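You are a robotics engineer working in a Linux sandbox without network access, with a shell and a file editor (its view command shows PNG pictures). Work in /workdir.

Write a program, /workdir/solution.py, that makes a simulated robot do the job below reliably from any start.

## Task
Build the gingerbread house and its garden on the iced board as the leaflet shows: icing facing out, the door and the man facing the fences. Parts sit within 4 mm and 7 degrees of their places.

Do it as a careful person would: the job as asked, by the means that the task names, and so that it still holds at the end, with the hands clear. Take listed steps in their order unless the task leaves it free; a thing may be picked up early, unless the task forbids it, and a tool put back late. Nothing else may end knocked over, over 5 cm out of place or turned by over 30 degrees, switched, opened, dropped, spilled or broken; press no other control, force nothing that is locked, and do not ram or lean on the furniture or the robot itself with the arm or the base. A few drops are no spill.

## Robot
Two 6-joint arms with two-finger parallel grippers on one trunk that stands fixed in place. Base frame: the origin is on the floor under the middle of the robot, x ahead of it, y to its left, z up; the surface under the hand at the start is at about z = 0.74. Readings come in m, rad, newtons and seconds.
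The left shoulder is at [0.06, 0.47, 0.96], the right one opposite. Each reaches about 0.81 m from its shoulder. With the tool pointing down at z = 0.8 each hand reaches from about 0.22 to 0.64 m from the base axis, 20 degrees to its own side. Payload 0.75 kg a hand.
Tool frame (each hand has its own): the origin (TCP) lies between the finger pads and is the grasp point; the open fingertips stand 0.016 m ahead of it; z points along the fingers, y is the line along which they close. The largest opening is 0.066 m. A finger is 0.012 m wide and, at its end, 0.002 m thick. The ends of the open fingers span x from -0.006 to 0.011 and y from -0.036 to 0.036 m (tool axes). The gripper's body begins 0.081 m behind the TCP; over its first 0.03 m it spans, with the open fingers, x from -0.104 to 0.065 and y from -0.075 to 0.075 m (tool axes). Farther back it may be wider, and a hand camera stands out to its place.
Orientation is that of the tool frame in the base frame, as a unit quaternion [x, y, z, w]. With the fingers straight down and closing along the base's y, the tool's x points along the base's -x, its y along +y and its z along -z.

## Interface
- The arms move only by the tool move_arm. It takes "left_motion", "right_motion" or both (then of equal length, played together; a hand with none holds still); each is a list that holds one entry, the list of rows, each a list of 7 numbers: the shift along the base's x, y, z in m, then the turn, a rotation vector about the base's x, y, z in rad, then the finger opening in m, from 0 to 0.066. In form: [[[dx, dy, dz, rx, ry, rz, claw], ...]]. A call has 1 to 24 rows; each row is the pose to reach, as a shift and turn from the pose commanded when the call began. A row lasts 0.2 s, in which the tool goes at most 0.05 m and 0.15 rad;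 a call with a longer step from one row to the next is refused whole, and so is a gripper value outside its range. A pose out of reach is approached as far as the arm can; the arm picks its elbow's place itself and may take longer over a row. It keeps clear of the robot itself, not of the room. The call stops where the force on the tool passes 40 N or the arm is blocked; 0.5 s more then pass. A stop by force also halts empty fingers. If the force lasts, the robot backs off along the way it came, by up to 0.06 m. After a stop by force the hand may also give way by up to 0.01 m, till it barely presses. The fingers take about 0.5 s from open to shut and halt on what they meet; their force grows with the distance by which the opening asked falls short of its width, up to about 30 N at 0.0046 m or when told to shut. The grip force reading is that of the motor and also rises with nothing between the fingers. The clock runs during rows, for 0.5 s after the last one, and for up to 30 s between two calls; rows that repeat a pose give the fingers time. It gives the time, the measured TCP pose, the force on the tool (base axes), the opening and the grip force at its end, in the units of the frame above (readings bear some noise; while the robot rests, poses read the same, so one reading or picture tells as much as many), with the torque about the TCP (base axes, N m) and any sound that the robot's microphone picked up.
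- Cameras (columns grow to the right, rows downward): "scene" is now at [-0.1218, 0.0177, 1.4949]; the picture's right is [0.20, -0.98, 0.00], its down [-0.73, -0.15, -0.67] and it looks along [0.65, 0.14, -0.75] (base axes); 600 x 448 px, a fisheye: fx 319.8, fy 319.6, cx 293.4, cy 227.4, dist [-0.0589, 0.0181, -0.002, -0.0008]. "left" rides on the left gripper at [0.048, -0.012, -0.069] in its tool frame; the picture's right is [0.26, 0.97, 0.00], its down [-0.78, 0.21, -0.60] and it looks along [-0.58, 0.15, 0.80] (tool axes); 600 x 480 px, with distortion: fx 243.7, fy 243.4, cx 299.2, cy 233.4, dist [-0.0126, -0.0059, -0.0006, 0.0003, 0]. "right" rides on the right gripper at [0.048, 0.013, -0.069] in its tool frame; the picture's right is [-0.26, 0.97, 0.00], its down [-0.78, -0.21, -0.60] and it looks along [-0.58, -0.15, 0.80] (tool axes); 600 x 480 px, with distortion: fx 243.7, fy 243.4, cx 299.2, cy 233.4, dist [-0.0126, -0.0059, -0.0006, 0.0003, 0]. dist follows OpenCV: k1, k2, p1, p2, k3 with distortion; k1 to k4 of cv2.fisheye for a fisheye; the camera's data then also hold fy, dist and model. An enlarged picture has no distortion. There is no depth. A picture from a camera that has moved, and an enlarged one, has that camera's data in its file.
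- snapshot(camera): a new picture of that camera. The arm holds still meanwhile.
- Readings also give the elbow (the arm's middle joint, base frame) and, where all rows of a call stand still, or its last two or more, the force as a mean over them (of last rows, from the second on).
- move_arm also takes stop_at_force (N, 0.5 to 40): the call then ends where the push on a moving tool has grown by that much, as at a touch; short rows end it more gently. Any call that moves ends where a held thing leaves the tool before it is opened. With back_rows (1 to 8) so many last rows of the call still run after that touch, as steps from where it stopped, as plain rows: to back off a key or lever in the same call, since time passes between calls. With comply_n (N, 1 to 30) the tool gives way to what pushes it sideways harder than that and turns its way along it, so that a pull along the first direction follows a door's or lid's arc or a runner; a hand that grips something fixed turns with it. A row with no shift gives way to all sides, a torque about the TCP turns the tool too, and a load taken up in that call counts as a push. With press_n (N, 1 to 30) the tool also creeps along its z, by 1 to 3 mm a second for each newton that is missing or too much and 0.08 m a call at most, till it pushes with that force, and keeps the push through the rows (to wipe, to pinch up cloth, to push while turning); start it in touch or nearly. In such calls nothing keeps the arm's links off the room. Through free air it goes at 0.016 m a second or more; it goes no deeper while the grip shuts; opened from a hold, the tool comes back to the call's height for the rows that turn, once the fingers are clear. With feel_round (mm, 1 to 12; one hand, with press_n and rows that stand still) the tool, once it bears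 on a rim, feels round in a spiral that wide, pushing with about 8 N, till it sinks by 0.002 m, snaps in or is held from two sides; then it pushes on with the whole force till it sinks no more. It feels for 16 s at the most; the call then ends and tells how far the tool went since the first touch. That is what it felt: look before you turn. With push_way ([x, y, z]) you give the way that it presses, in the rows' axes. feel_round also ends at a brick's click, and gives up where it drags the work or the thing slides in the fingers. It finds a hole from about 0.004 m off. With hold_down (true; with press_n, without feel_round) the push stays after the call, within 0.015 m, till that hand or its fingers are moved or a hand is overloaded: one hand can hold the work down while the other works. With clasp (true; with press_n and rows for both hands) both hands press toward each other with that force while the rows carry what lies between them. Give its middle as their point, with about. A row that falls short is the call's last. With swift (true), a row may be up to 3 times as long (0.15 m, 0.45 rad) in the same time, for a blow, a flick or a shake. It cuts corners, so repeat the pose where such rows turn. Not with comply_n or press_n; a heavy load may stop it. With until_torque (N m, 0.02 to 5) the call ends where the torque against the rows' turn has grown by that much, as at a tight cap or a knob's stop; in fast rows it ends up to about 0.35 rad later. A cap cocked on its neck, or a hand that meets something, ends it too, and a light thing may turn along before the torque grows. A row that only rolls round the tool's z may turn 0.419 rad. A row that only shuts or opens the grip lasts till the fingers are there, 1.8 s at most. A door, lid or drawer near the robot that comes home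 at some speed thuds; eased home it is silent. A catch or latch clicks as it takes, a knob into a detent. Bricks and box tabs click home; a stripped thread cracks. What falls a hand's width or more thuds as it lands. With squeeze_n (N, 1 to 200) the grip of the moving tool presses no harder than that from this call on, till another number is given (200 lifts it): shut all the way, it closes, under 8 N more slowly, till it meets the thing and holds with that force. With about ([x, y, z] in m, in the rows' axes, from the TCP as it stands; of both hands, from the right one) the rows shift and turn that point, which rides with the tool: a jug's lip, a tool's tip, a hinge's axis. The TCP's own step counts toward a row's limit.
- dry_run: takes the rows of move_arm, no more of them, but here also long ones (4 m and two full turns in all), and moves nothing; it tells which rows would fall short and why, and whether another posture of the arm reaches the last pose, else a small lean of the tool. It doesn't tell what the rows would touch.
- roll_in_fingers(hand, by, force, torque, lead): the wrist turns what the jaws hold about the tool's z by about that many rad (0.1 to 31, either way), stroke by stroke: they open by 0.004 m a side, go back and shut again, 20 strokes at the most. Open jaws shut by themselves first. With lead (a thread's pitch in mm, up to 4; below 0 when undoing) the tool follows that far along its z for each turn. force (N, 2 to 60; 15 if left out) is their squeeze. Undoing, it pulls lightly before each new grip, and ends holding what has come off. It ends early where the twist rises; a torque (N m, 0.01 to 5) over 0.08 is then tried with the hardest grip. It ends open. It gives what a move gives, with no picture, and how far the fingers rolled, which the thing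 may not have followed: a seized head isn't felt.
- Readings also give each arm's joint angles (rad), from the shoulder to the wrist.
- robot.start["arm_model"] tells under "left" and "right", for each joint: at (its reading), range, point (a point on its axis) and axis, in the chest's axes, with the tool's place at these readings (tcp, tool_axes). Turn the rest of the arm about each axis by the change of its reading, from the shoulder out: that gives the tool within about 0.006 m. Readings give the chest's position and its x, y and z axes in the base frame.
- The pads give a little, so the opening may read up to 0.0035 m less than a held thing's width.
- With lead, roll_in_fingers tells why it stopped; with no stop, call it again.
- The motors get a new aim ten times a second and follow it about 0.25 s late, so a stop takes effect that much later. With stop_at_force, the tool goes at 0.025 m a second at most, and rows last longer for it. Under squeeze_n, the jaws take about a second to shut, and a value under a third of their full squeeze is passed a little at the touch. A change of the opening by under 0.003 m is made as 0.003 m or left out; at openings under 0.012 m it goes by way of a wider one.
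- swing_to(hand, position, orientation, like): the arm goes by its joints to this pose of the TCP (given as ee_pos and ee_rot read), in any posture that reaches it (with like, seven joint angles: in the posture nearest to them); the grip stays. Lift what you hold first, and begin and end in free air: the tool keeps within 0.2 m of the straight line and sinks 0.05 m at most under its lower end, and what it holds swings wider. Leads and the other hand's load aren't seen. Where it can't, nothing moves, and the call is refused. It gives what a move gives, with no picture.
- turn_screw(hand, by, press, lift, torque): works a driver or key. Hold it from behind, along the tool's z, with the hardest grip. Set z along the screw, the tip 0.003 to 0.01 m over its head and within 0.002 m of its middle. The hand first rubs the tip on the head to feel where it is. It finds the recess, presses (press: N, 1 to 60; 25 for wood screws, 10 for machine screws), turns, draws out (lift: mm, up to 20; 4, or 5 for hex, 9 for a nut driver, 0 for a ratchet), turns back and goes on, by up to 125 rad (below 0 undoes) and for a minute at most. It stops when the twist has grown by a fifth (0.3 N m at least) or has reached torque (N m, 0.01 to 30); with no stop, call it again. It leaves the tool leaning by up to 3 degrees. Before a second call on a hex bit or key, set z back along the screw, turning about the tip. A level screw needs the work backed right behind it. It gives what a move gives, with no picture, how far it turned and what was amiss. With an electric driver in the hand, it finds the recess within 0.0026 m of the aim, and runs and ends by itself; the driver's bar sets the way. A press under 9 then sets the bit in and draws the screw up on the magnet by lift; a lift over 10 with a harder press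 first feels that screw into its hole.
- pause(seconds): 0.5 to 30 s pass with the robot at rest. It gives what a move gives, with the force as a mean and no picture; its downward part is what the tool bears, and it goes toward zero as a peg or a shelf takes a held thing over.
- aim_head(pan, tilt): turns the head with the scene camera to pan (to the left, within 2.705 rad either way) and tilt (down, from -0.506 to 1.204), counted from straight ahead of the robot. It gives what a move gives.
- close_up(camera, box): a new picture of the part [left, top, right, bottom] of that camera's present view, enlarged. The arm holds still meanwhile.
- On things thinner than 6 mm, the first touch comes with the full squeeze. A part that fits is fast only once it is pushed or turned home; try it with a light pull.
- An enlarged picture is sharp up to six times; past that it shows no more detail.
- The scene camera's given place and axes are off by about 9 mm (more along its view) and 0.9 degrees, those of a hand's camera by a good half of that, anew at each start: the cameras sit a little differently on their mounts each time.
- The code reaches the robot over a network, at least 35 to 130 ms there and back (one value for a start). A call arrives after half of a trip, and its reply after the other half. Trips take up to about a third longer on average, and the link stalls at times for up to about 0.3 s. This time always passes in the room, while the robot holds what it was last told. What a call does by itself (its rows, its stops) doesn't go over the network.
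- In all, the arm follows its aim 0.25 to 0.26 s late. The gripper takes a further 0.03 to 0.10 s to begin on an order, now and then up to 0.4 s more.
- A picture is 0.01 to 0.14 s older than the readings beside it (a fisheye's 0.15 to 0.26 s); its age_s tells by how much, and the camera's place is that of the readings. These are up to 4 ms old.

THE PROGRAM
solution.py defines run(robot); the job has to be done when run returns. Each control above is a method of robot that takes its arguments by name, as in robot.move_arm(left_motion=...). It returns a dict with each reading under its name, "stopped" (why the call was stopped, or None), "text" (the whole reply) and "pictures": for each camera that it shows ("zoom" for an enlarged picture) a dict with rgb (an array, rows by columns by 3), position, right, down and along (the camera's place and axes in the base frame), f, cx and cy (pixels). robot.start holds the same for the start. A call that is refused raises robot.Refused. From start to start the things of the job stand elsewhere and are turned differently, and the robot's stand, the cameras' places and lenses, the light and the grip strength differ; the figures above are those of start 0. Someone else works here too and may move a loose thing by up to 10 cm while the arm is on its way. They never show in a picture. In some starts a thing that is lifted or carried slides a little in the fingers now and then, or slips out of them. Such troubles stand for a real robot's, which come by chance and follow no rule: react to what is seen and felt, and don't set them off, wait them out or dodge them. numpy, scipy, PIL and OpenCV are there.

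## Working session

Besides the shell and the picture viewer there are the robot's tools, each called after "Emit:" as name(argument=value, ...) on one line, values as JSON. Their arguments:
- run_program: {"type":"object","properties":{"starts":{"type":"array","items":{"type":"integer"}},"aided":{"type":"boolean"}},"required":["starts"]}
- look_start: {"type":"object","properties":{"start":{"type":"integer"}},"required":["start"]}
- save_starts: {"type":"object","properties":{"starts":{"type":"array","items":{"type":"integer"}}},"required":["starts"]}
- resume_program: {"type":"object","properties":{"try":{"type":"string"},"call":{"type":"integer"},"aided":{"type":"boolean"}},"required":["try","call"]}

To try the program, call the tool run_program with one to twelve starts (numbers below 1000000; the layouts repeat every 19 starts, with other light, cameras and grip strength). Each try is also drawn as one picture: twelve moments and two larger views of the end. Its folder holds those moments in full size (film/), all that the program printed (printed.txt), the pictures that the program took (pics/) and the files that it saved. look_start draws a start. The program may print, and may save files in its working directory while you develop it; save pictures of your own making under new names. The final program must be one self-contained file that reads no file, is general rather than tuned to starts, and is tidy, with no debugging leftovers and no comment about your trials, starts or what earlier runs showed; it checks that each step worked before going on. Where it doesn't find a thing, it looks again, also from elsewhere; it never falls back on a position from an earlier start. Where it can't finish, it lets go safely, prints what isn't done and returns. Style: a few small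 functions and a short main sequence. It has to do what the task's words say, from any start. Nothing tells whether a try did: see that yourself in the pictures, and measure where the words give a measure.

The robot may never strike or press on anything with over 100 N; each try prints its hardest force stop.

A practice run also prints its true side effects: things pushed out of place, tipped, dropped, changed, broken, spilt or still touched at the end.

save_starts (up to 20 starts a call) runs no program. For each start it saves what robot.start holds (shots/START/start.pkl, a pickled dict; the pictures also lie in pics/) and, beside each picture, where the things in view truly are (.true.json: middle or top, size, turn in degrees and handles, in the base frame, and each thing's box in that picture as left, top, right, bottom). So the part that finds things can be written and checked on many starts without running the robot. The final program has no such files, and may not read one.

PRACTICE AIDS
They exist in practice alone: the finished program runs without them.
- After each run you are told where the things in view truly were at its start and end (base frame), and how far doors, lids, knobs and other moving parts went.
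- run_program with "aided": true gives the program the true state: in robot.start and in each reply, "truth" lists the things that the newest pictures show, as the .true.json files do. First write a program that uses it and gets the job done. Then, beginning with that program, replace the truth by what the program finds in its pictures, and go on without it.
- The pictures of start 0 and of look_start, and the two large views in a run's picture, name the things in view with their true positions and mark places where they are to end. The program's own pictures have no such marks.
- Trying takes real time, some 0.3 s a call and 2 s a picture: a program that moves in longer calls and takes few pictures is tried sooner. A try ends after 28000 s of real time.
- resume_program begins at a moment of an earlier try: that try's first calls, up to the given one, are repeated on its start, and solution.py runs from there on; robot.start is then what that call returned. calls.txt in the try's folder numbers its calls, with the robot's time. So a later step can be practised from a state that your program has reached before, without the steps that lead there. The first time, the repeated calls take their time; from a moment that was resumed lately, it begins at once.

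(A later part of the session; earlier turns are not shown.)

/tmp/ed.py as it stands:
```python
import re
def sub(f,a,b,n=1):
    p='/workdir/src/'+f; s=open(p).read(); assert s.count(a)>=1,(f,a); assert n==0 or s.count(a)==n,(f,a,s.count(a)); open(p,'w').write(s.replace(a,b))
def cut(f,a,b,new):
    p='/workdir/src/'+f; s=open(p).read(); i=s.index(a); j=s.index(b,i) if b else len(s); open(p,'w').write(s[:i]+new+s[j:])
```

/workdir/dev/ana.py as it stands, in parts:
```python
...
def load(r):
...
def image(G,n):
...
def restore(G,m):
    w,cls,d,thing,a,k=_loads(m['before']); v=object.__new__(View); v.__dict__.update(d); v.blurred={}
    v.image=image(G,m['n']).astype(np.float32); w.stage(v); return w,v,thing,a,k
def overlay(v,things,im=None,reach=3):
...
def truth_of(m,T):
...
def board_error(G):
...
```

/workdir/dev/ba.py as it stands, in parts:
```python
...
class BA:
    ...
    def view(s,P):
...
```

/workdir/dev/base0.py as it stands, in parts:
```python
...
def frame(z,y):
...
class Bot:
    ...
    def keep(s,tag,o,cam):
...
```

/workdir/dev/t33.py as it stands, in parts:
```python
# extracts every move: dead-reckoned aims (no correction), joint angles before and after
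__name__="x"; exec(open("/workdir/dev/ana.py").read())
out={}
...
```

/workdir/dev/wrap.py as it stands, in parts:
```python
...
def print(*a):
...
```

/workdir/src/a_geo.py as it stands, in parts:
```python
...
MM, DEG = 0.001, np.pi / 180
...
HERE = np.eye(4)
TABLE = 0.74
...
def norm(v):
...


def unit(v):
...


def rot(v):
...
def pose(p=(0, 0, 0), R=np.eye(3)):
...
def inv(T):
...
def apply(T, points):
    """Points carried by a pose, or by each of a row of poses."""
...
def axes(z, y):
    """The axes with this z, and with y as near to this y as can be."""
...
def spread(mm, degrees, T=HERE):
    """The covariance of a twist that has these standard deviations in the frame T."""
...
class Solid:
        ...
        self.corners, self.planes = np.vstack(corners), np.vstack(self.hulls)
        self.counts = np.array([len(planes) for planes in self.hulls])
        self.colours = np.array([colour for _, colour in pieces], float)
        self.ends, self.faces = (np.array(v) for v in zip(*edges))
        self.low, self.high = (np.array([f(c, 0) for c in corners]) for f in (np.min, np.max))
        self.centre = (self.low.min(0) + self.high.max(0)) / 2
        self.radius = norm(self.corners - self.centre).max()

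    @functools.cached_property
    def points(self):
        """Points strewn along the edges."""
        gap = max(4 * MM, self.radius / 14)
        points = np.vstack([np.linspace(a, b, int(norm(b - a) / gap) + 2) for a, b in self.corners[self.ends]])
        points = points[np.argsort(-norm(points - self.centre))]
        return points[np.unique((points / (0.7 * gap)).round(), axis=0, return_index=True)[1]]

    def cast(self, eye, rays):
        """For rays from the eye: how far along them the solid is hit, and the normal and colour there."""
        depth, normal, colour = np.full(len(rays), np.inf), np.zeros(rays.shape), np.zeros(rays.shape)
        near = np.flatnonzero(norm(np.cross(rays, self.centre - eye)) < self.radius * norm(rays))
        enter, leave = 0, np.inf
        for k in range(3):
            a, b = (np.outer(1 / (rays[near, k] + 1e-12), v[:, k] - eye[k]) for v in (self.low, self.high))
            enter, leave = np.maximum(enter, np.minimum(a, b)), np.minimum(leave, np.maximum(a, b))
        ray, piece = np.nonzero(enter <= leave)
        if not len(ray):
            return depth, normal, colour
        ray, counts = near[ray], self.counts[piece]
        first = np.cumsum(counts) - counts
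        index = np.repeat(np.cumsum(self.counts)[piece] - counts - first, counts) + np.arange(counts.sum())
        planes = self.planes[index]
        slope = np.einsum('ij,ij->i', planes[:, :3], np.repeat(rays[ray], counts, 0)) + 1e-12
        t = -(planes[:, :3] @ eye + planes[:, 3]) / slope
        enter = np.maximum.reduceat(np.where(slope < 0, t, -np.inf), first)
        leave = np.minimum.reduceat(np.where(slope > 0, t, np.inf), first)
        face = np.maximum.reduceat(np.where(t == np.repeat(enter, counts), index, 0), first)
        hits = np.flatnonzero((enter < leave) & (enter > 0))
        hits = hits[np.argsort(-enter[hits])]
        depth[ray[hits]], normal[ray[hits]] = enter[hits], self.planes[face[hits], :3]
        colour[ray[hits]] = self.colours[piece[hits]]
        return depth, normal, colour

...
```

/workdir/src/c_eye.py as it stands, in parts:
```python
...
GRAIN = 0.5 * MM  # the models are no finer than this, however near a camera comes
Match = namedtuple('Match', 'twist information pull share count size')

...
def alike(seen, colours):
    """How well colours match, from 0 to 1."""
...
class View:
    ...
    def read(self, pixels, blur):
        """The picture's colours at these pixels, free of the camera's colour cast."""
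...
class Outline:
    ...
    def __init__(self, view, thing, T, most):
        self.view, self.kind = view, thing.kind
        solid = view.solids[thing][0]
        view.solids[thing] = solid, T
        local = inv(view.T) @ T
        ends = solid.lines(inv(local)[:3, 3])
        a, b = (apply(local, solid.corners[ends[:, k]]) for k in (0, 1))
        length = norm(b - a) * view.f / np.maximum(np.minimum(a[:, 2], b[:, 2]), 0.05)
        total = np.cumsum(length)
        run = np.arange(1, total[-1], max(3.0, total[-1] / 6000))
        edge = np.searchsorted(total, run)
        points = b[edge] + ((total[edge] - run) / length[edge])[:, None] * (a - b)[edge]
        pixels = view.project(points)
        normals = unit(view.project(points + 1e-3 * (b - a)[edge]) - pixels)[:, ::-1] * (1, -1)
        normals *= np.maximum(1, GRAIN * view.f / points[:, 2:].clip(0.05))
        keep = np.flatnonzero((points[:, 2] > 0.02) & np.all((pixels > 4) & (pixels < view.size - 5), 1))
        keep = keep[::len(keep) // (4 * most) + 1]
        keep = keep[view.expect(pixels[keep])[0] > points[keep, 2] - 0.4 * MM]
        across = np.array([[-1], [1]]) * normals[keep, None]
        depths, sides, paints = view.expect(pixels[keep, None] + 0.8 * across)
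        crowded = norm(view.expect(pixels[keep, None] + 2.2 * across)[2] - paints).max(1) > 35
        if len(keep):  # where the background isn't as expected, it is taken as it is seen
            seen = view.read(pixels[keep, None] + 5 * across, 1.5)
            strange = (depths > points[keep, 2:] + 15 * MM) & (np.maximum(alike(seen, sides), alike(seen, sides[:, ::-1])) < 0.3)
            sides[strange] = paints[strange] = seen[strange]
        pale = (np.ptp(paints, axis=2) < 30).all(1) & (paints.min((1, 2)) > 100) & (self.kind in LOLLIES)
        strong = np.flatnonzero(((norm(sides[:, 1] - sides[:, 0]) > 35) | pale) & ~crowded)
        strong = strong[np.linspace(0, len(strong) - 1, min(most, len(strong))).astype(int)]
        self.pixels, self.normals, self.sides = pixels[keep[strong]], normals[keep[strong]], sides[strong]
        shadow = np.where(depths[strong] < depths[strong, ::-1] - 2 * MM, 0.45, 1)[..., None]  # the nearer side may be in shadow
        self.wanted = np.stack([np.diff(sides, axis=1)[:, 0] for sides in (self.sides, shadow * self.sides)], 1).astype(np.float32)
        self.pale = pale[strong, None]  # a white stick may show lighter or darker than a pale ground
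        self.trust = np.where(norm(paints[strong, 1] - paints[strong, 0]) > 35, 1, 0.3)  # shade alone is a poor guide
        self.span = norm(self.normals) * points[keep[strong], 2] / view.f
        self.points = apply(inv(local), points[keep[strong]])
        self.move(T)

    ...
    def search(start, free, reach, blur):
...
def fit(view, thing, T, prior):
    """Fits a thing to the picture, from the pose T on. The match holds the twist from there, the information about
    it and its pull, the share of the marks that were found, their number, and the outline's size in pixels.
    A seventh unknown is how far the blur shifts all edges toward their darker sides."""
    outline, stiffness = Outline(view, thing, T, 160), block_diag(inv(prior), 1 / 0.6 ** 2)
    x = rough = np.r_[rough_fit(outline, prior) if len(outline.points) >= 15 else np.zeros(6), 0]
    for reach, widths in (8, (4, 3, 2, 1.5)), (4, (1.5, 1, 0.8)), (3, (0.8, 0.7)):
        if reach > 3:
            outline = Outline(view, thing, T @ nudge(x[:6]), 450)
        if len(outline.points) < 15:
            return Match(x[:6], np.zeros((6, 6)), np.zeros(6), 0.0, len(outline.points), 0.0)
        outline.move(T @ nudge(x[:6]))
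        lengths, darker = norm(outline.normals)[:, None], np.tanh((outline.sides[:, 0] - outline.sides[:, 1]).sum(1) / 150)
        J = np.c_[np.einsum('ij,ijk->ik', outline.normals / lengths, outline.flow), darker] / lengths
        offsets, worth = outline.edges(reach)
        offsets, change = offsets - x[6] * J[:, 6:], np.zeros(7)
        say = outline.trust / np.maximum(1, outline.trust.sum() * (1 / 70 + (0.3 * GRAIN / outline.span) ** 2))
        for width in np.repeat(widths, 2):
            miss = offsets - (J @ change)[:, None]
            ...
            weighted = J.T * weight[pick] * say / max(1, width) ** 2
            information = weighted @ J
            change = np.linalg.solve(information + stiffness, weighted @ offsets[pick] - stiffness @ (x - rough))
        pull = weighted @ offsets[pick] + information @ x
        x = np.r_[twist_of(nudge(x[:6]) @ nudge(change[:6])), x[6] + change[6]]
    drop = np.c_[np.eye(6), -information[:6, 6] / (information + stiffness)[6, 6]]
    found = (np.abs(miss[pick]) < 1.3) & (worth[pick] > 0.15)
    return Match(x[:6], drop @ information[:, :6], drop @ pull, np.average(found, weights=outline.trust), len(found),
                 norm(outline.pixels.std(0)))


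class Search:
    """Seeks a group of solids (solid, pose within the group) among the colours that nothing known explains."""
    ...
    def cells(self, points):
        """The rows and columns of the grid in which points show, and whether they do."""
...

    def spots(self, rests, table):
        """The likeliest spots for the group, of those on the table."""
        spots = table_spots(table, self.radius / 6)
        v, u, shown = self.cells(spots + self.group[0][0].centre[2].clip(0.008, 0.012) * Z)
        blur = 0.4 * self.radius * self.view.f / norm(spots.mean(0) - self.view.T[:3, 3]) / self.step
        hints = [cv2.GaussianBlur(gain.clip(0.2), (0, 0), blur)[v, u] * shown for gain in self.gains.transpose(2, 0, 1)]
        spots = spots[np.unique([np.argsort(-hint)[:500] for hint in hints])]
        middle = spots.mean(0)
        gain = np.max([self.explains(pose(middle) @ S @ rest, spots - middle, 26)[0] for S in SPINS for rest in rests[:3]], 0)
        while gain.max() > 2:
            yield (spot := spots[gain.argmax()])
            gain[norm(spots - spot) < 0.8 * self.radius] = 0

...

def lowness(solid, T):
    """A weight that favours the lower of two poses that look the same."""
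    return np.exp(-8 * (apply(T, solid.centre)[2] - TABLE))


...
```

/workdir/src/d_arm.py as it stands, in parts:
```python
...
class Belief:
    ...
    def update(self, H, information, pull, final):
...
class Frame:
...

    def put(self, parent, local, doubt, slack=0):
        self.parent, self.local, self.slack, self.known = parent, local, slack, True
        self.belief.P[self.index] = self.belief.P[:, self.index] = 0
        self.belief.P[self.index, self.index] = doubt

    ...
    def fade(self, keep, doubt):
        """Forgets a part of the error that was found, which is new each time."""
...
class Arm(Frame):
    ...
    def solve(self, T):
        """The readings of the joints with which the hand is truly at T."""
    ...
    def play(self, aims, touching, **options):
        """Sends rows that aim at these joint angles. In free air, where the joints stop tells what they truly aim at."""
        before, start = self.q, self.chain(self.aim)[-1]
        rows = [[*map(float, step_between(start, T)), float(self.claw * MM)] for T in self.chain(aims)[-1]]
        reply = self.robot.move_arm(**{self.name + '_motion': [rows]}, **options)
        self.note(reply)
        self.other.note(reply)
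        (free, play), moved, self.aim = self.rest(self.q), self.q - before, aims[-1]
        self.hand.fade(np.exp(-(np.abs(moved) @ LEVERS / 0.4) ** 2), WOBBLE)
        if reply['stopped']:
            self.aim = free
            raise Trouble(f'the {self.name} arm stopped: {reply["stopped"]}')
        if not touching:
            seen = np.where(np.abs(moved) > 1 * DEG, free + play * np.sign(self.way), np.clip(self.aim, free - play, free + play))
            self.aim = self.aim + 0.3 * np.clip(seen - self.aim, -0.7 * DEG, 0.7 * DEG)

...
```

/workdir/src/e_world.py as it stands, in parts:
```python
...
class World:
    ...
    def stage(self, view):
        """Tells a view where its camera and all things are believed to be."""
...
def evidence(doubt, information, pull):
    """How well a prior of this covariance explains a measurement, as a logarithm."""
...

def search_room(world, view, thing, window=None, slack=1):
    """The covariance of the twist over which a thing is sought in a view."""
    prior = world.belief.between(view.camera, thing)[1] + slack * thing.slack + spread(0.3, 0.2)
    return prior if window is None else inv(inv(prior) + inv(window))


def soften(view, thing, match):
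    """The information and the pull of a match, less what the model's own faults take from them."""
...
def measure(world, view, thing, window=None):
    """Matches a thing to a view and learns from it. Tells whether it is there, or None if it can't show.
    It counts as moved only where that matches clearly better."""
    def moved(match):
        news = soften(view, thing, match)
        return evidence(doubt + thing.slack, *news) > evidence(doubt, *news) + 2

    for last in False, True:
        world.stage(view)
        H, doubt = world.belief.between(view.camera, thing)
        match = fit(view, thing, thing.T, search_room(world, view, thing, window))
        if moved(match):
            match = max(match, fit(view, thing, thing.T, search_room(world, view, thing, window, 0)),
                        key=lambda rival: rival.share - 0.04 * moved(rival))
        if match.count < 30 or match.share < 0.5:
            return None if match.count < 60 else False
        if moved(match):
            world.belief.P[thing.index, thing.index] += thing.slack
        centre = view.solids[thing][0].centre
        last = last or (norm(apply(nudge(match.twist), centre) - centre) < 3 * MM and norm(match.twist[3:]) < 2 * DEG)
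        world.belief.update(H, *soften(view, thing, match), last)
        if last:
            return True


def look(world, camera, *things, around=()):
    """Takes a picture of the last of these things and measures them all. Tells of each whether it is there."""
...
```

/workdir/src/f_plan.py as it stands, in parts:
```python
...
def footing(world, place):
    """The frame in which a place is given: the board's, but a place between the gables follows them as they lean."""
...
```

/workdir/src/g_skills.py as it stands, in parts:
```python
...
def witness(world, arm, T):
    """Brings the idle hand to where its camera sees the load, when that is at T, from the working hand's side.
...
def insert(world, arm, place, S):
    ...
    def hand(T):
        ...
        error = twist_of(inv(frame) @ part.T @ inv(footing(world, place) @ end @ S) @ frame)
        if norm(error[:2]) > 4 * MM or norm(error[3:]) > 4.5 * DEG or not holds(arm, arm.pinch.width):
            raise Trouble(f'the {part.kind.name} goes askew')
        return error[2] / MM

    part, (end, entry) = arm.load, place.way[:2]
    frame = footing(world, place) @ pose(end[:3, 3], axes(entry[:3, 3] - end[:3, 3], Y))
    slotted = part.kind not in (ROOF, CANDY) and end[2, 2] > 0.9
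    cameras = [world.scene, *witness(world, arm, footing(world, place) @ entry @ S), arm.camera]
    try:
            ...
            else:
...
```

View /workdir/pics/m.png

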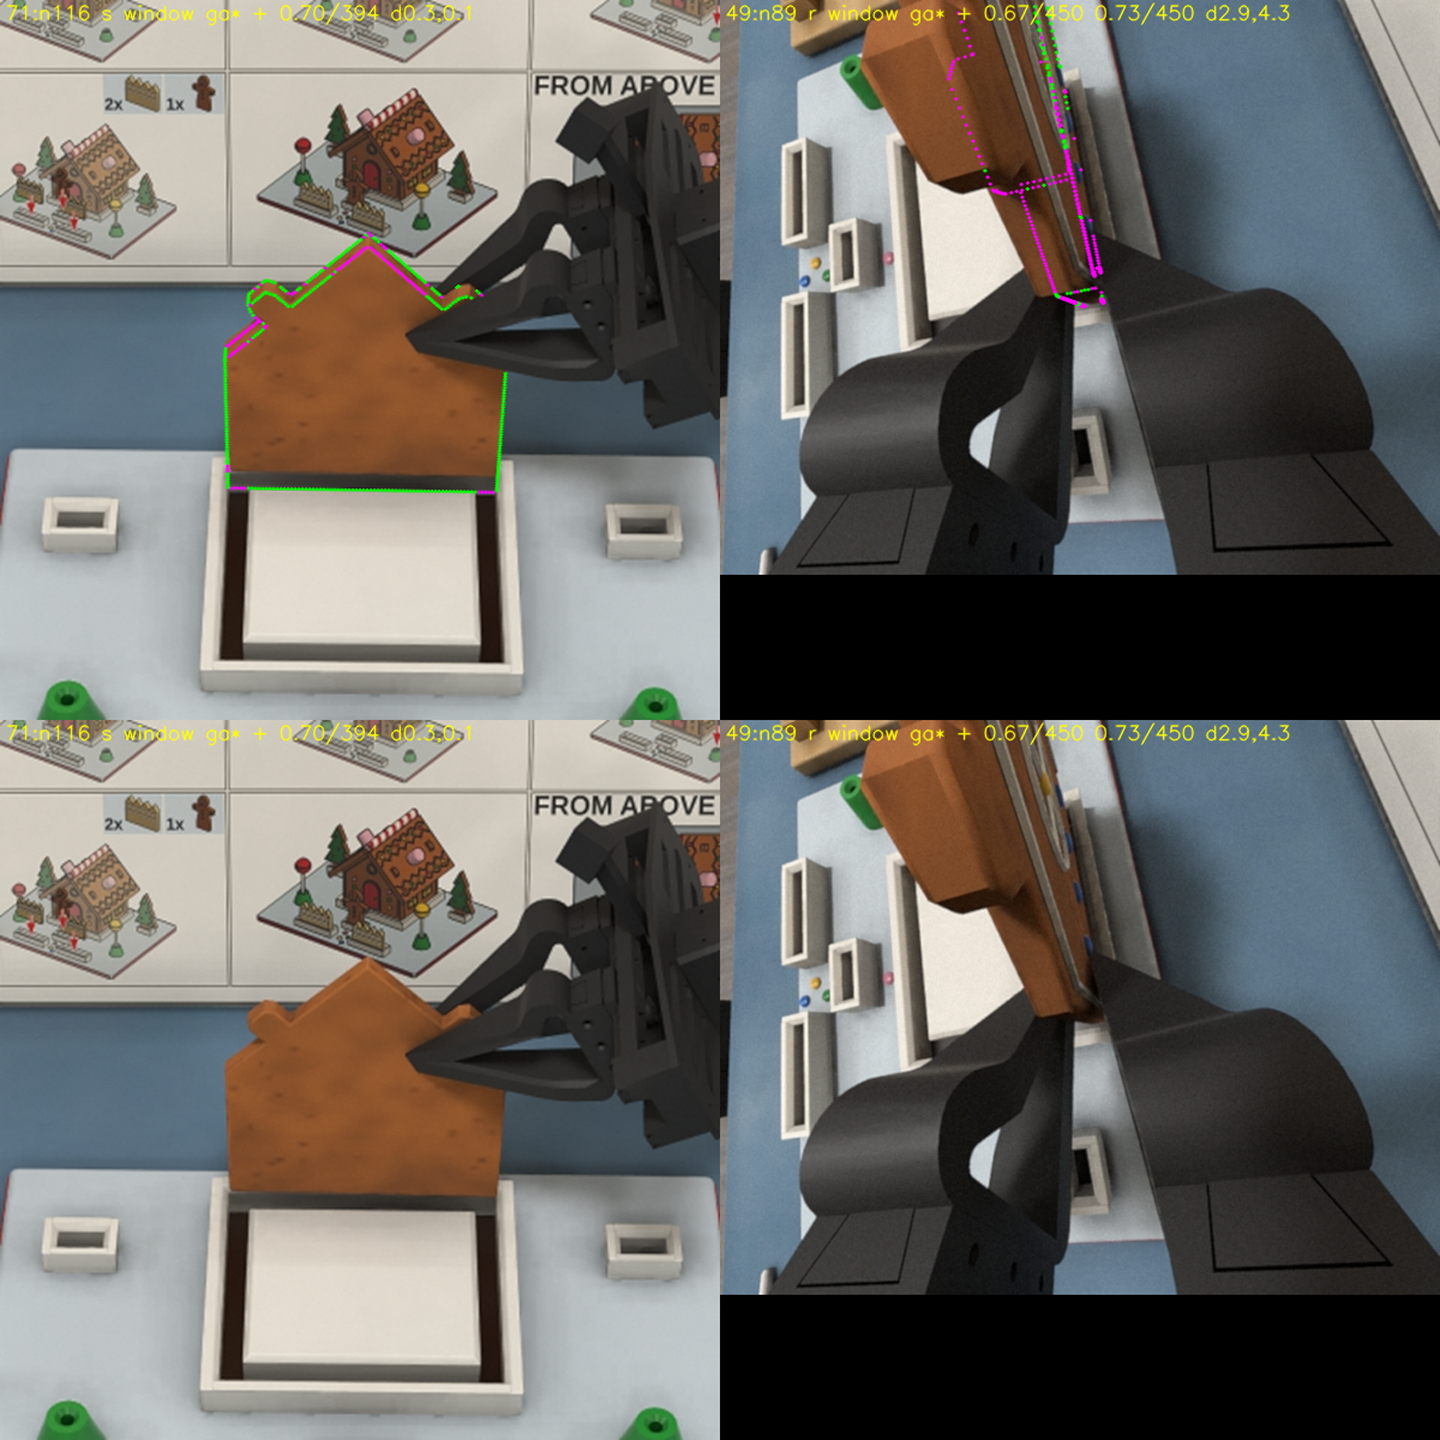

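```bash
cd /workdir; cat > /tmp/e3.py <<'E'
exec(open('/tmp/ed.py').read())
cut('c_eye.py',"        shadow = np.where(","        self.pale = pale","""        loose = self.kind is not None and not self.kind.steady  # beside a part's outline, either side may be in shadow
        shadows = np.where(loose & (np.ptp(depths[strong], axis=1) > MM)[:, None, None], [(1, 1), (0.4, 1), (1, 0.4)], 1)
        self.wanted = np.diff(shadows[..., None] * self.sides[:, None], axis=2)[:, :, 0].astype(np.float32)
""")
E
python /tmp/e3.py; export OMP_NUM_THREADS=1; time timeout 570 python dev/reg2.py 'lolli|fence|gable|tree|roof|side|man|candy s' a 012:35 012:45 012:36 012:34
```

```text
all       h  n1456 ok 1296>1352 NO 80>32 share 0.78>0.83 mm 2.12/5.0>2.09/5.1 deg 0.88/2.3>0.85/2.2 cpu 0.34
candy sti h  n 12 ok  12> 12 NO 0>0 share 0.92>0.91 mm 2.17/3.6>2.19/3.6 deg 0.00/0.0>0.00/0.0 cpu 0.32
candy sti h* n 59 ok  56> 58 NO 1>1 share 0.79>0.86 mm 1.95/3.6>1.99/3.5 deg 0.00/0.0>0.00/0.0 cpu 0.34
candy sti s  n  9 ok   9>  9 NO 0>0 share 0.98>0.97 mm 1.14/1.5>1.14/1.5 deg 0.00/0.0>0.00/0.0 cpu 0.51
candy sti s* n 28 ok  27> 28 NO 1>0 share 0.90>0.90 mm 1.91/3.0>1.89/3.0 deg 0.00/0.0>0.00/0.0 cpu 0.27
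door gabl h  n 61 ok  44> 46 NO 4>2 share 0.67>0.75 mm 1.78/2.9>1.76/2.9 deg 0.51/0.9>0.51/0.9 cpu 0.23
door gabl h* n 20 ok  20> 20 NO 0>0 share 0.77>0.82 mm 1.82/2.5>1.83/2.5 deg 0.62/1.0>0.62/1.0 cpu 0.27
door gabl s  n111 ok 111>111 NO 0>0 share 0.91>0.92 mm 1.76/3.8>1.76/3.8 deg 0.47/0.9>0.46/0.8 cpu 0.51
door gabl s* n 20 ok  20> 20 NO 0>0 share 0.92>0.93 mm 1.83/2.7>1.84/2.8 deg 0.51/0.9>0.52/0.9 cpu 0.31
fence     h  n 14 ok  11> 13 NO 3>1 share 0.76>0.84 mm 1.60/2.9>1.57/2.8 deg 0.45/1.0>0.44/1.0 cpu 0.17
fence     h* n 58 ok  38> 55 NO 20>3 share 0.62>0.70 mm 2.17/3.3>2.09/3.2 deg 1.84/9.7>1.80/8.6 cpu 0.32
fence     s  n  4 ok   4>  4 NO 0>0 share 0.90>0.93 mm 0.90/1.2>0.95/1.3 deg 0.94/1.5>0.88/1.3 cpu 0.38
fence     s* n 43 ok  29> 33 NO 2>0 share 0.69>0.84 mm 2.29/3.5>2.33/3.3 deg 1.31/2.3>1.27/2.7 cpu 0.18
man       h  n  9 ok   9>  9 NO 0>0 share 0.80>0.86 mm 1.87/3.3>1.87/3.4 deg 0.37/0.9>0.35/0.8 cpu 0.17
man       h* n 15 ok  15> 15 NO 0>0 share 0.73>0.81 mm 2.18/3.5>2.15/3.5 deg 0.98/1.8>0.96/1.8 cpu 0.34
man       s  n  2 ok   2>  2 NO 0>0 share 0.86>0.91 mm 0.94/1.0>0.94/1.0 deg 0.47/0.7>0.46/0.6 cpu 0.28
man       s* n 10 ok   9>  9 NO 1>1 share 0.70>0.80 mm 2.57/3.7>2.51/3.6 deg 1.81/8.0>1.09/1.8 cpu 0.28
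red lolli h  n 15 ok  15> 15 NO 0>0 share 0.93>0.95 mm 2.80/6.3>2.84/6.3 deg 0.80/2.5>0.78/2.3 cpu 0.34
red lolli h* n 30 ok  27> 30 NO 2>0 share 0.76>0.81 mm 2.62/6.7>2.42/6.3 deg 1.60/10.4>1.38/10.0 cpu 0.36
red lolli s  n 13 ok  13> 13 NO 0>0 share 0.89>0.95 mm 3.23/7.3>3.20/7.1 deg 1.70/14.3>1.67/13.3 cpu 0.28
red lolli s* n  8 ok   8>  8 NO 0>0 share 0.87>0.92 mm 2.20/3.0>2.24/3.3 deg 0.73/1.4>0.62/1.3 cpu 0.23
roof      h  n 41 ok  41> 41 NO 0>0 share 0.89>0.91 mm 2.37/5.5>2.39/5.6 deg 0.52/0.9>0.51/0.9 cpu 0.59
roof      h* n 74 ok  70> 71 NO 4>3 share 0.68>0.70 mm 3.26/7.0>3.25/6.9 deg 0.88/1.8>0.87/1.9 cpu 0.42
roof      s  n 42 ok  42> 42 NO 0>0 share 0.81>0.81 mm 2.74/6.9>2.74/6.9 deg 0.30/0.9>0.30/0.9 cpu 0.54
roof      s* n 72 ok  62> 63 NO 10>9 share 0.65>0.65 mm 3.06/6.5>3.06/6.5 deg 0.97/2.3>0.99/2.3 cpu 0.45
side wall h  n 24 ok  24> 24 NO 0>0 share 0.71>0.88 mm 1.64/2.2>1.64/2.2 deg 0.45/0.9>0.40/0.8 cpu 0.32
side wall h* n 64 ok  64> 64 NO 0>0 share 0.77>0.84 mm 2.31/6.0>2.30/6.0 deg 0.78/1.6>0.77/1.7 cpu 0.30
side wall s  n  8 ok   8>  8 NO 0>0 share 0.83>0.86 mm 1.51/2.1>1.49/2.1 deg 0.58/0.8>0.56/0.8 cpu 0.20
side wall s* n 49 ok  40> 41 NO 0>0 share 0.87>0.88 mm 2.16/3.4>2.22/3.4 deg 0.91/1.7>0.90/1.7 cpu 0.22
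tree      h  n 24 ok  24> 24 NO 0>0 share 0.69>0.72 mm 2.17/4.6>2.14/4.6 deg 0.51/1.0>0.52/1.0 cpu 0.18
tree      h* n 66 ok  41> 57 NO 25>9 share 0.52>0.62 mm 1.50/4.0>1.50/4.0 deg 0.95/3.2>1.04/3.2 cpu 0.35
tree      s  n 10 ok  10> 10 NO 0>0 share 0.74>0.78 mm 1.47/1.8>1.47/1.8 deg 0.36/0.7>0.36/0.7 cpu 0.28
tree      s* n 58 ok  58> 58 NO 0>0 share 0.70>0.75 mm 1.46/2.6>1.44/2.6 deg 0.99/3.0>0.99/3.0 cpu 0.37
window ga h  n 98 ok  73> 74 NO 2>2 share 0.78>0.81 mm 1.71/2.4>1.69/2.4 deg 0.91/2.0>0.87/1.9 cpu 0.20
window ga h* n 55 ok  50> 55 NO 5>0 share 0.64>0.76 mm 1.73/3.1>1.68/3.0 deg 0.79/1.5>0.73/1.5 cpu 0.32
window ga s  n 86 ok  68> 69 NO 0>0 share 0.88>0.91 mm 1.68/2.2>1.69/2.3 deg 0.87/1.9>0.90/2.1 cpu 0.16
window ga s* n 50 ok  50> 50 NO 0>0 share 0.91>0.94 mm 1.79/3.1>1.62/2.7 deg 0.89/2.1>0.75/1.5 cpu 0.28
yellow lo h  n 13 ok  13> 13 NO 0>0 share 0.94>0.93 mm 4.13/6.8>4.46/6.9 deg 1.32/5.6>1.50/6.9 cpu 0.55
yellow lo h* n 55 ok  55> 54 NO 0>1 share 0.77>0.82 mm 2.37/5.8>2.04/5.5 deg 2.56/8.5>2.15/8.2 cpu 0.62
yellow lo s  n 12 ok  12> 12 NO 0>0 share 0.90>0.92 mm 4.34/10.1>4.21/10.2 deg 3.06/18.2>2.99/19.5 cpu 0.24
yellow lo s* n 14 ok  12> 12 NO 0>0 share 0.82>0.85 mm 2.18/5.7>2.06/5.6 deg 1.36/5.9>1.27/5.2 cpu 0.35
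worse: 45:640 fenc 2.7>1.6mm 3>14deg; 34:585 fenc 3.4>8.4mm 2>1deg; 35:541 yell 4.5>2.9mm 0>6deg; 45:440 cand 0.6>3.3mm 0>0deg; 35:615 fenc 1.4>1.4mm 1>5deg; 36:217 side 0.2>2.6mm 1>1deg; 45:11 yell 12.7>13.6mm 19>23deg; 34:619 fenc 0.9>2.4mm 1>3deg;
n worse 11 n better 19
real	4m29.610s
user	8m31.245s
sys	0m2.169s
```

```bash
cd /workdir; cat > /tmp/e4.py <<'E'
exec(open('/tmp/ed.py').read())
# leeway
sub('d_arm.py',"""    axes; slack is that of what may happen to it unseen.\"\"\"""","""    axes; slack is that of what may happen to it unseen, and leeway what the pictures since the last move leave of that.\"\"\"""")
sub('d_arm.py',"self.parent, self.local, self.slack, self.known = parent, local, slack, True","self.parent, self.local, self.slack, self.leeway, self.known = parent, local, slack, slack, True")
sub('d_arm.py',"    def put(self, parent, local, doubt, slack=0):","    def put(self, parent, local, doubt, slack=np.zeros((6, 6))):")
sub('d_arm.py',"        self.hand.fade(","        for frame in self.belief.frames:\n            frame.leeway = frame.slack\n        self.hand.fade(")
sub('e_world.py',"slack * thing.slack + spread","leeway * thing.leeway + spread")
sub('e_world.py',"window=None, slack=1","window=None, leeway=1")
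sub('e_world.py',"evidence(doubt + thing.slack, *news)","evidence(doubt + thing.leeway, *news)")
sub('e_world.py',"thing.index] += thing.slack","thing.index] += thing.leeway")
sub('e_world.py',"""        world.belief.update(H, *soften(view, thing, match), last)
        if last:
""","""        information, pull = soften(view, thing, match)
        world.belief.update(H, information, pull, last)
        if last:
            thing.leeway = 0.05 * thing.slack + np.linalg.solve(np.eye(6) + thing.leeway @ information, thing.leeway)
""")
sub('g_skills.py',"cameras = [world.scene, *witness(world, arm, footing(world, place) @ entry @ S), arm.camera]","cameras = [*witness(world, arm, footing(world, place) @ entry @ S), world.scene, arm.camera]")
# skin
sub('a_geo.py',"    def cast(self, eye, rays):",'''    @functools.cached_property
    def skin(self):
        """Points strewn over the surface; their normals, as long as their shares of it are large; their colours."""
        grid, found = np.stack(np.meshgrid(*[np.linspace(-1, 1, 23) * self.radius] * 2, [-9]), -1).reshape(-1, 3), []
        for way in (*np.eye(3), *-np.eye(3)):
            eye, rays = self.centre + 9 * way, grid @ (axes(way, np.roll(way, 1)) @ rot(0.2 * Z)).T
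            depth, normal, colour = self.cast(eye, rays)
            hit = normal @ way > 0.6
            found.append((eye + rays[hit] * depth[hit, None], normal[hit] / (normal[hit] @ way)[:, None], colour[hit]))
        return [np.vstack(column) for column in zip(*found)]

    def cast(self, eye, rays):''')
sub('c_eye.py',"    def spots(self, rests, table):",'''    def covers(self, poses):
        """How much a lone solid explains at each of many poses, as a share of its surface."""
        points, normals, colours = self.group[0][0].skin
        sights = apply(inv(poses), self.view.T[None, :3, 3]) - points
        distances = norm(sights)
        areas = np.einsum('ijk,jk->ij', sights, normals).clip(0) * distances.mean() ** 2 / distances ** 3
        v, u, shown = self.cells(apply(poses, points))
        return (self.gains[v, u, alike(colours[:, None], self.palette).argmax(1)] * shown * areas).mean(1)

    def blobs(self):
        """Points on the table and on what stands on it that show a lone solid's main colours, the likeliest first."""
        shares = np.bincount(alike(self.group[0][0].skin[2][:, None], self.palette).argmax(1), minlength=len(self.palette))
        points = self.view.T[:3, 3] + self.view.rays(self.view.grid(self.step)) * (self.depth[..., None] - 8 * MM)
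        gains = (self.gains.clip(0) @ shares / shares.max()) * (self.depth < 9) * (np.abs(points[..., 2] - TABLE) < 0.17)
        hints = cv2.GaussianBlur(gains, (0, 0), 0.25 * self.radius * self.view.f / self.depth.clip(max=1).mean() / self.step)
        while hints.max() > 0.1:
            yield (spot := points.reshape(-1, 3)[hints.argmax()])
            hints[norm(np.cross(points - spot, unit(spot - self.view.T[:3, 3]))) < 1.3 * self.radius] = 0

    def spots(self, rests, table):''')
sub('c_eye.py',"def lowness(solid, T):",'''def likely_poses(searches, kind, spot):
    """The poses near a spot, turned in any way, in which a part best explains several views."""
    def scatter(poses, count, mm, degrees):
        moves = np.tile(HERE, (len(poses), count, 1, 1))
        moves[..., :3, 3] = chance.normal(0, mm * MM, (len(poses), count, 3))
        moves[..., :3, :3] = Rotation.from_rotvec(chance.normal(0, degrees * DEG, (len(poses) * count, 3))).as_matrix().reshape(-1, count, 3, 3)
        moves[:, 0] = HERE
        trials = (poses[:, None] @ middle @ moves @ inv(middle)).reshape(-1, 4, 4)
        trials[:, 2, 3] += (TABLE - 3 * MM - apply(trials, kind.core.points)[..., 2].min(1)).clip(0)
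        return trials, sum(search.covers(trials) for search in searches)

    chance, middle, size = np.random.default_rng(0), pose(kind.look.skin[0].mean(0)), kind.look.radius / MM
    for mm in 0.6 * size, 0.25 * size, 0.1 * size:
        poses, worth = scatter((pose(spot) @ inv(middle))[None], 3000, mm, 180)
        poses = poses[np.argsort(-worth)[:40]]
        spot = (poses @ middle)[:, :3, 3].mean(0)
    for scale in 0.8 ** np.arange(10):
        trials, worth = scatter(poses, 50, 0.12 * size * scale, 14 * scale)
        poses, worth = trials[worth.reshape(-1, 50).argmax(1) + 50 * np.arange(len(poses))], worth.reshape(-1, 50).max(1)
    found = []
    for k in np.argsort(-worth)[:(worth > max(0.8 * worth.max(), 0.03)).sum()]:
        if all(angle_between(kind, T, poses[k]) > 20 * DEG for T in found):
            found.append(poses[k])
    return found[:5]


def angle_between(kind, A, B):
    """The least angle between two poses of a part."""
    offsets = inv(A @ kind.turns) @ B
    return np.arccos((offsets[:, 2, 2] if kind.round else (np.trace(offsets, axis1=1, axis2=2) - 2) / 2).max().clip(-1, 1))


def lowness(solid, T):''')
sub('c_eye.py',"'twist information pull share count size')","'twist information pull share count size length')")
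sub('c_eye.py',"0.0, len(outline.points), 0.0)","0.0, len(outline.points), 0.0, 0.0)")
sub('c_eye.py',"                 norm(outline.pixels.std(0)))","                 norm(outline.pixels.std(0)), outline.length)")
sub('c_eye.py',"        run = np.arange(1, total[-1], max(3.0, total[-1] / 6000))\n","        run = np.arange(1, total[-1], spacing := max(3.0, total[-1] / 6000))\n")
sub('c_eye.py',"        keep = keep[::len(keep) // (4 * most) + 1]\n","        keep = keep[::(stride := len(keep) // (4 * most) + 1)]\n")
sub('c_eye.py',"        strong = strong[np.linspace(","        self.length = spacing * stride * points[keep[strong], 2].sum() / view.f\n        strong = strong[np.linspace(")
E
python /tmp/e4.py
cat >> dev/ana.py <<'E'
E
python - <<'E'
s=open('/workdir/dev/ana.py').read()
s=s.replace("    v.image=image(G,m['n']).astype(np.float32); w.stage(v)","    for f in w.belief.frames:\n        if not hasattr(f,'leeway'): f.leeway=f.slack=f.slack+np.zeros((6,6))\n    v.image=image(G,m['n']).astype(np.float32); w.stage(v)")
open('/workdir/dev/ana.py','w').write(s)
E
cat > dev/t34.py <<'E'
# multi-view search on logged pairs (head, hand) of loose parts
import sys
__name__='x'
exec(open('/workdir/dev/ana.py').read())
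for R in sys.argv[2:]:
    G=load(R); be=board_error(G); ms=[m for m in G['meas'] if re.search(sys.argv[1],m['name']) and not m['held']]
    picks=[n for n,t in G['notes'] if t.startswith('pick_up') and re.search(sys.argv[1],t)][:4]
    for n in picks:
        b=[m for m in ms if m['n']==n and m['cam']!='scene']; a=[m for m in ms if n-14<m['n']<n and m['cam']=='scene']
        if not a or not b: continue
        views=[]
        for m in a[-1],b[-1]:
            w,v,t,_,_=restore(G,m); t.known=False; w.stage(v); views.append(v)
        t0=time.process_time(); S=[Search(v,[(t.kind.look,HERE)],3) for v in views]
        spot=next(S[0].blobs(),None); tr=truth_of(m,m['T'])
        if spot is None: print(R,n,t.kind.name,'NO BLOB'); continue
        P=likely_poses(S,t.kind,spot); t1=time.process_time()-t0; out=[]
        for T in P:
            sc=[]
            for v in views:
                v.solids[t]=t.kind.look,T; sc.append(fit(v,t,T,spread(4,6,pose(t.kind.core.centre))))
            out.append((sum((x.share-0.5)*x.length for x in sc),'%.2f %s e%s t%.0f;'%(sum(s.covers(T[None]) for s in S)[0],'/'.join('%.2f'%x.share for x in sc),((apply(T,t.kind.core.centre)-tr['centre']-be(n))/MM).round(),np.degrees(np.arccos(T[2,2])))))
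        print(R[4:],n,t.kind.name[:4],'blob',((spot-tr['centre'])/MM).round(),'true t%.0f'%tr['tilt'],' '.join(s for _,s in sorted(out,reverse=True)[:2]),len(P),'cpu %.1f'%t1,flush=True)
E
export OMP_NUM_THREADS=1; (timeout 500 python dev/t34.py 'lolli|roof' 012:41 012:35 012:36 > /tmp/o1 2>&1 & timeout 500 python dev/t34.py 'lolli|roof' 012:44 012:45 012:39 012:48 > /tmp/o2 2>&1; wait); cat /tmp/o1 /tmp/o2
```

```text
41 294 roof blob [-24.  17.  -8.] true t0 0.44 0.83/0.93 e[ 3.  1. -1.] t1; 1 cpu 3.0
41 364 roof blob [-23.  24.  -7.] true t0 0.51 0.88/0.97 e[ 1.  3. -1.] t2; 1 cpu 2.8
41 545 red  blob [-11.  15.  -3.] true t81 0.39 0.86/0.92 e[-2. -2.  2.] t86; 0.35 0.67/0.89 e[-9. -5. 10.] t103; 4 cpu 1.0
35 213 roof blob [-22. -10.  -8.] true t0 0.40 0.94/0.84 e[-1. -1.  1.] t3; 1 cpu 2.9
35 316 roof blob [-29.   6.  -7.] true t0 0.48 0.91/0.95 e[-0.  1.  1.] t1; 1 cpu 2.9
35 486 red  blob [ -5. -26.  -2.] true t81 0.42 0.96/0.92 e[ 1. -1. -0.] t81; 1 cpu 1.2
35 532 yell blob [-18.  -7.  -2.] true t81 0.40 0.91/0.85 e[-0. -3. -0.] t81; 1 cpu 1.2
36 303 roof blob [-31.  17.  -7.] true t0 0.47 0.87/0.96 e[-1.  1. -1.] t2; 1 cpu 3.1
36 376 roof blob [ -2. -30.  -8.] true t0 0.41 0.89/0.78 e[-3.  1. -0.] t2; 1 cpu 3.1
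36 617 red  blob [-16.  18.  -8.] true t96 0.44 0.96/0.96 e[ 1. -1. -0.] t95; 1 cpu 1.2
44 227 roof blob [-28.   2.  -7.] true t0 0.42 0.91/0.84 e[ 0.  0. -0.] t1; 1 cpu 3.0
44 245 roof blob [-23.   1. -13.] true t6 0.40 0.90/0.91 e[ 0. -0. -1.] t6; 1 cpu 2.8
44 311 roof blob [-19.  -2.  -9.] true t0 0.42 0.91/0.77 e[ 1.  0. -0.] t1; 1 cpu 2.8
45 262 roof blob [-22.   4.  -7.] true t0 0.42 0.92/0.80 e[4. 1. 0.] t1; 1 cpu 2.8
45 344 roof blob [  2. -29.  -9.] true t0 0.38 0.88/0.87 e[ 2. -1.  2.] t3; 1 cpu 2.9
45 591 red  blob [  8. -28.  -1.] true t81 0.40 0.95/0.96 e[-1.  1.  0.] t81; 1 cpu 1.2
39 279 roof blob [-29.  -2.  -7.] true t0 0.44 0.95/0.84 e[3. 2. 0.] t1; 1 cpu 3.4
39 349 roof blob [-24.   3.  -8.] true t0 0.41 0.88/0.94 e[5. 0. 0.] t0; 1 cpu 3.1
39 520 red  blob [  8. -35.  -2.] true t81 0.40 0.93/0.89 e[-4. -4.  4.] t90; 0.34 0.80/0.90 e[-8. -8. 10.] t106; 2 cpu 1.2
48 336 roof blob [-24.  -5.  -7.] true t0 0.50 0.91/0.86 e[ 7.  2. -1.] t2; 1 cpu 3.0
48 412 roof blob [-19.  -3.  -8.] true t0 0.42 0.88/0.92 e[ 9. -1. -2.] t1; 1 cpu 3.1
48 585 red  blob [  9. -31.  -1.] true t81 0.39 0.92/0.90 e[-6.  2.  6.] t88; 1 cpu 1.2
```

```bash
cd /workdir; export OMP_NUM_THREADS=1; (timeout 500 python dev/t34.py 'yellow' 012:41 012:34 012:36 011:42 011:31 011:32 > /tmp/o1 2>&1 & timeout 500 python dev/t34.py 'yellow|candy st' 012:44 012:45 012:39 012:48 > /tmp/o2 2>&1; wait); cat /tmp/o1 /tmp/o2
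```

```text
41 588 yell blob [ -1.  12. -26.] true t139 0.41 0.94/0.89 e[-2. -0.  0.] t141; 0.33 0.90/0.79 e[-8.  8.  3.] t158; 2 cpu 1.4
41 600 yell blob [ -0.  12. -26.] true t139 0.42 0.96/0.87 e[-1. -0. -0.] t142; 1 cpu 1.2
41 615 yell blob [ -0.  12. -26.] true t139 0.42 0.94/0.93 e[-1. -0.  0.] t143; 1 cpu 1.2
41 627 yell blob [ -0.  11. -26.] true t139 0.43 0.94/0.93 e[-1. -0.  0.] t143; 1 cpu 1.3
34 507 yell blob [-19.  15.  -5.] true t90 0.38 0.98/0.92 e[-6. -1.  1.] t92; 0.36 0.76/0.84 e[-10.  -0.   8.] t112; 4 cpu 1.2
31 102 yell blob [ 19. -27.  -7.] true t92 0.25 0.82/0.87 e[0. 0. 3.] t97; 0.25 0.77/0.86 e[-1. -6. 11.] t121; 3 cpu 1.3
44 614 yell blob [ 4. 20. -1.] true t81 0.46 0.99/0.95 e[-3. -1.  0.] t80; 1 cpu 1.4
45 632 yell blob [-19. -11. -10.] true t99 0.48 0.95/0.71 e[-2. -1. -2.] t100; 1 cpu 1.2
39 562 yell blob [-1. 16. -2.] true t81 0.43 0.98/0.96 e[-3. -1.  0.] t81; 0.34 0.93/0.62 e[-20.  12.  18.] t124; 2 cpu 1.2
48 632 yell blob [-25.   6.  -2.] true t81 0.40 0.89/0.83 e[-10.   0.   0.] t81; 0.29 0.34/0.76 e[-27.   4.  27.] t144; 2 cpu 1.2
```

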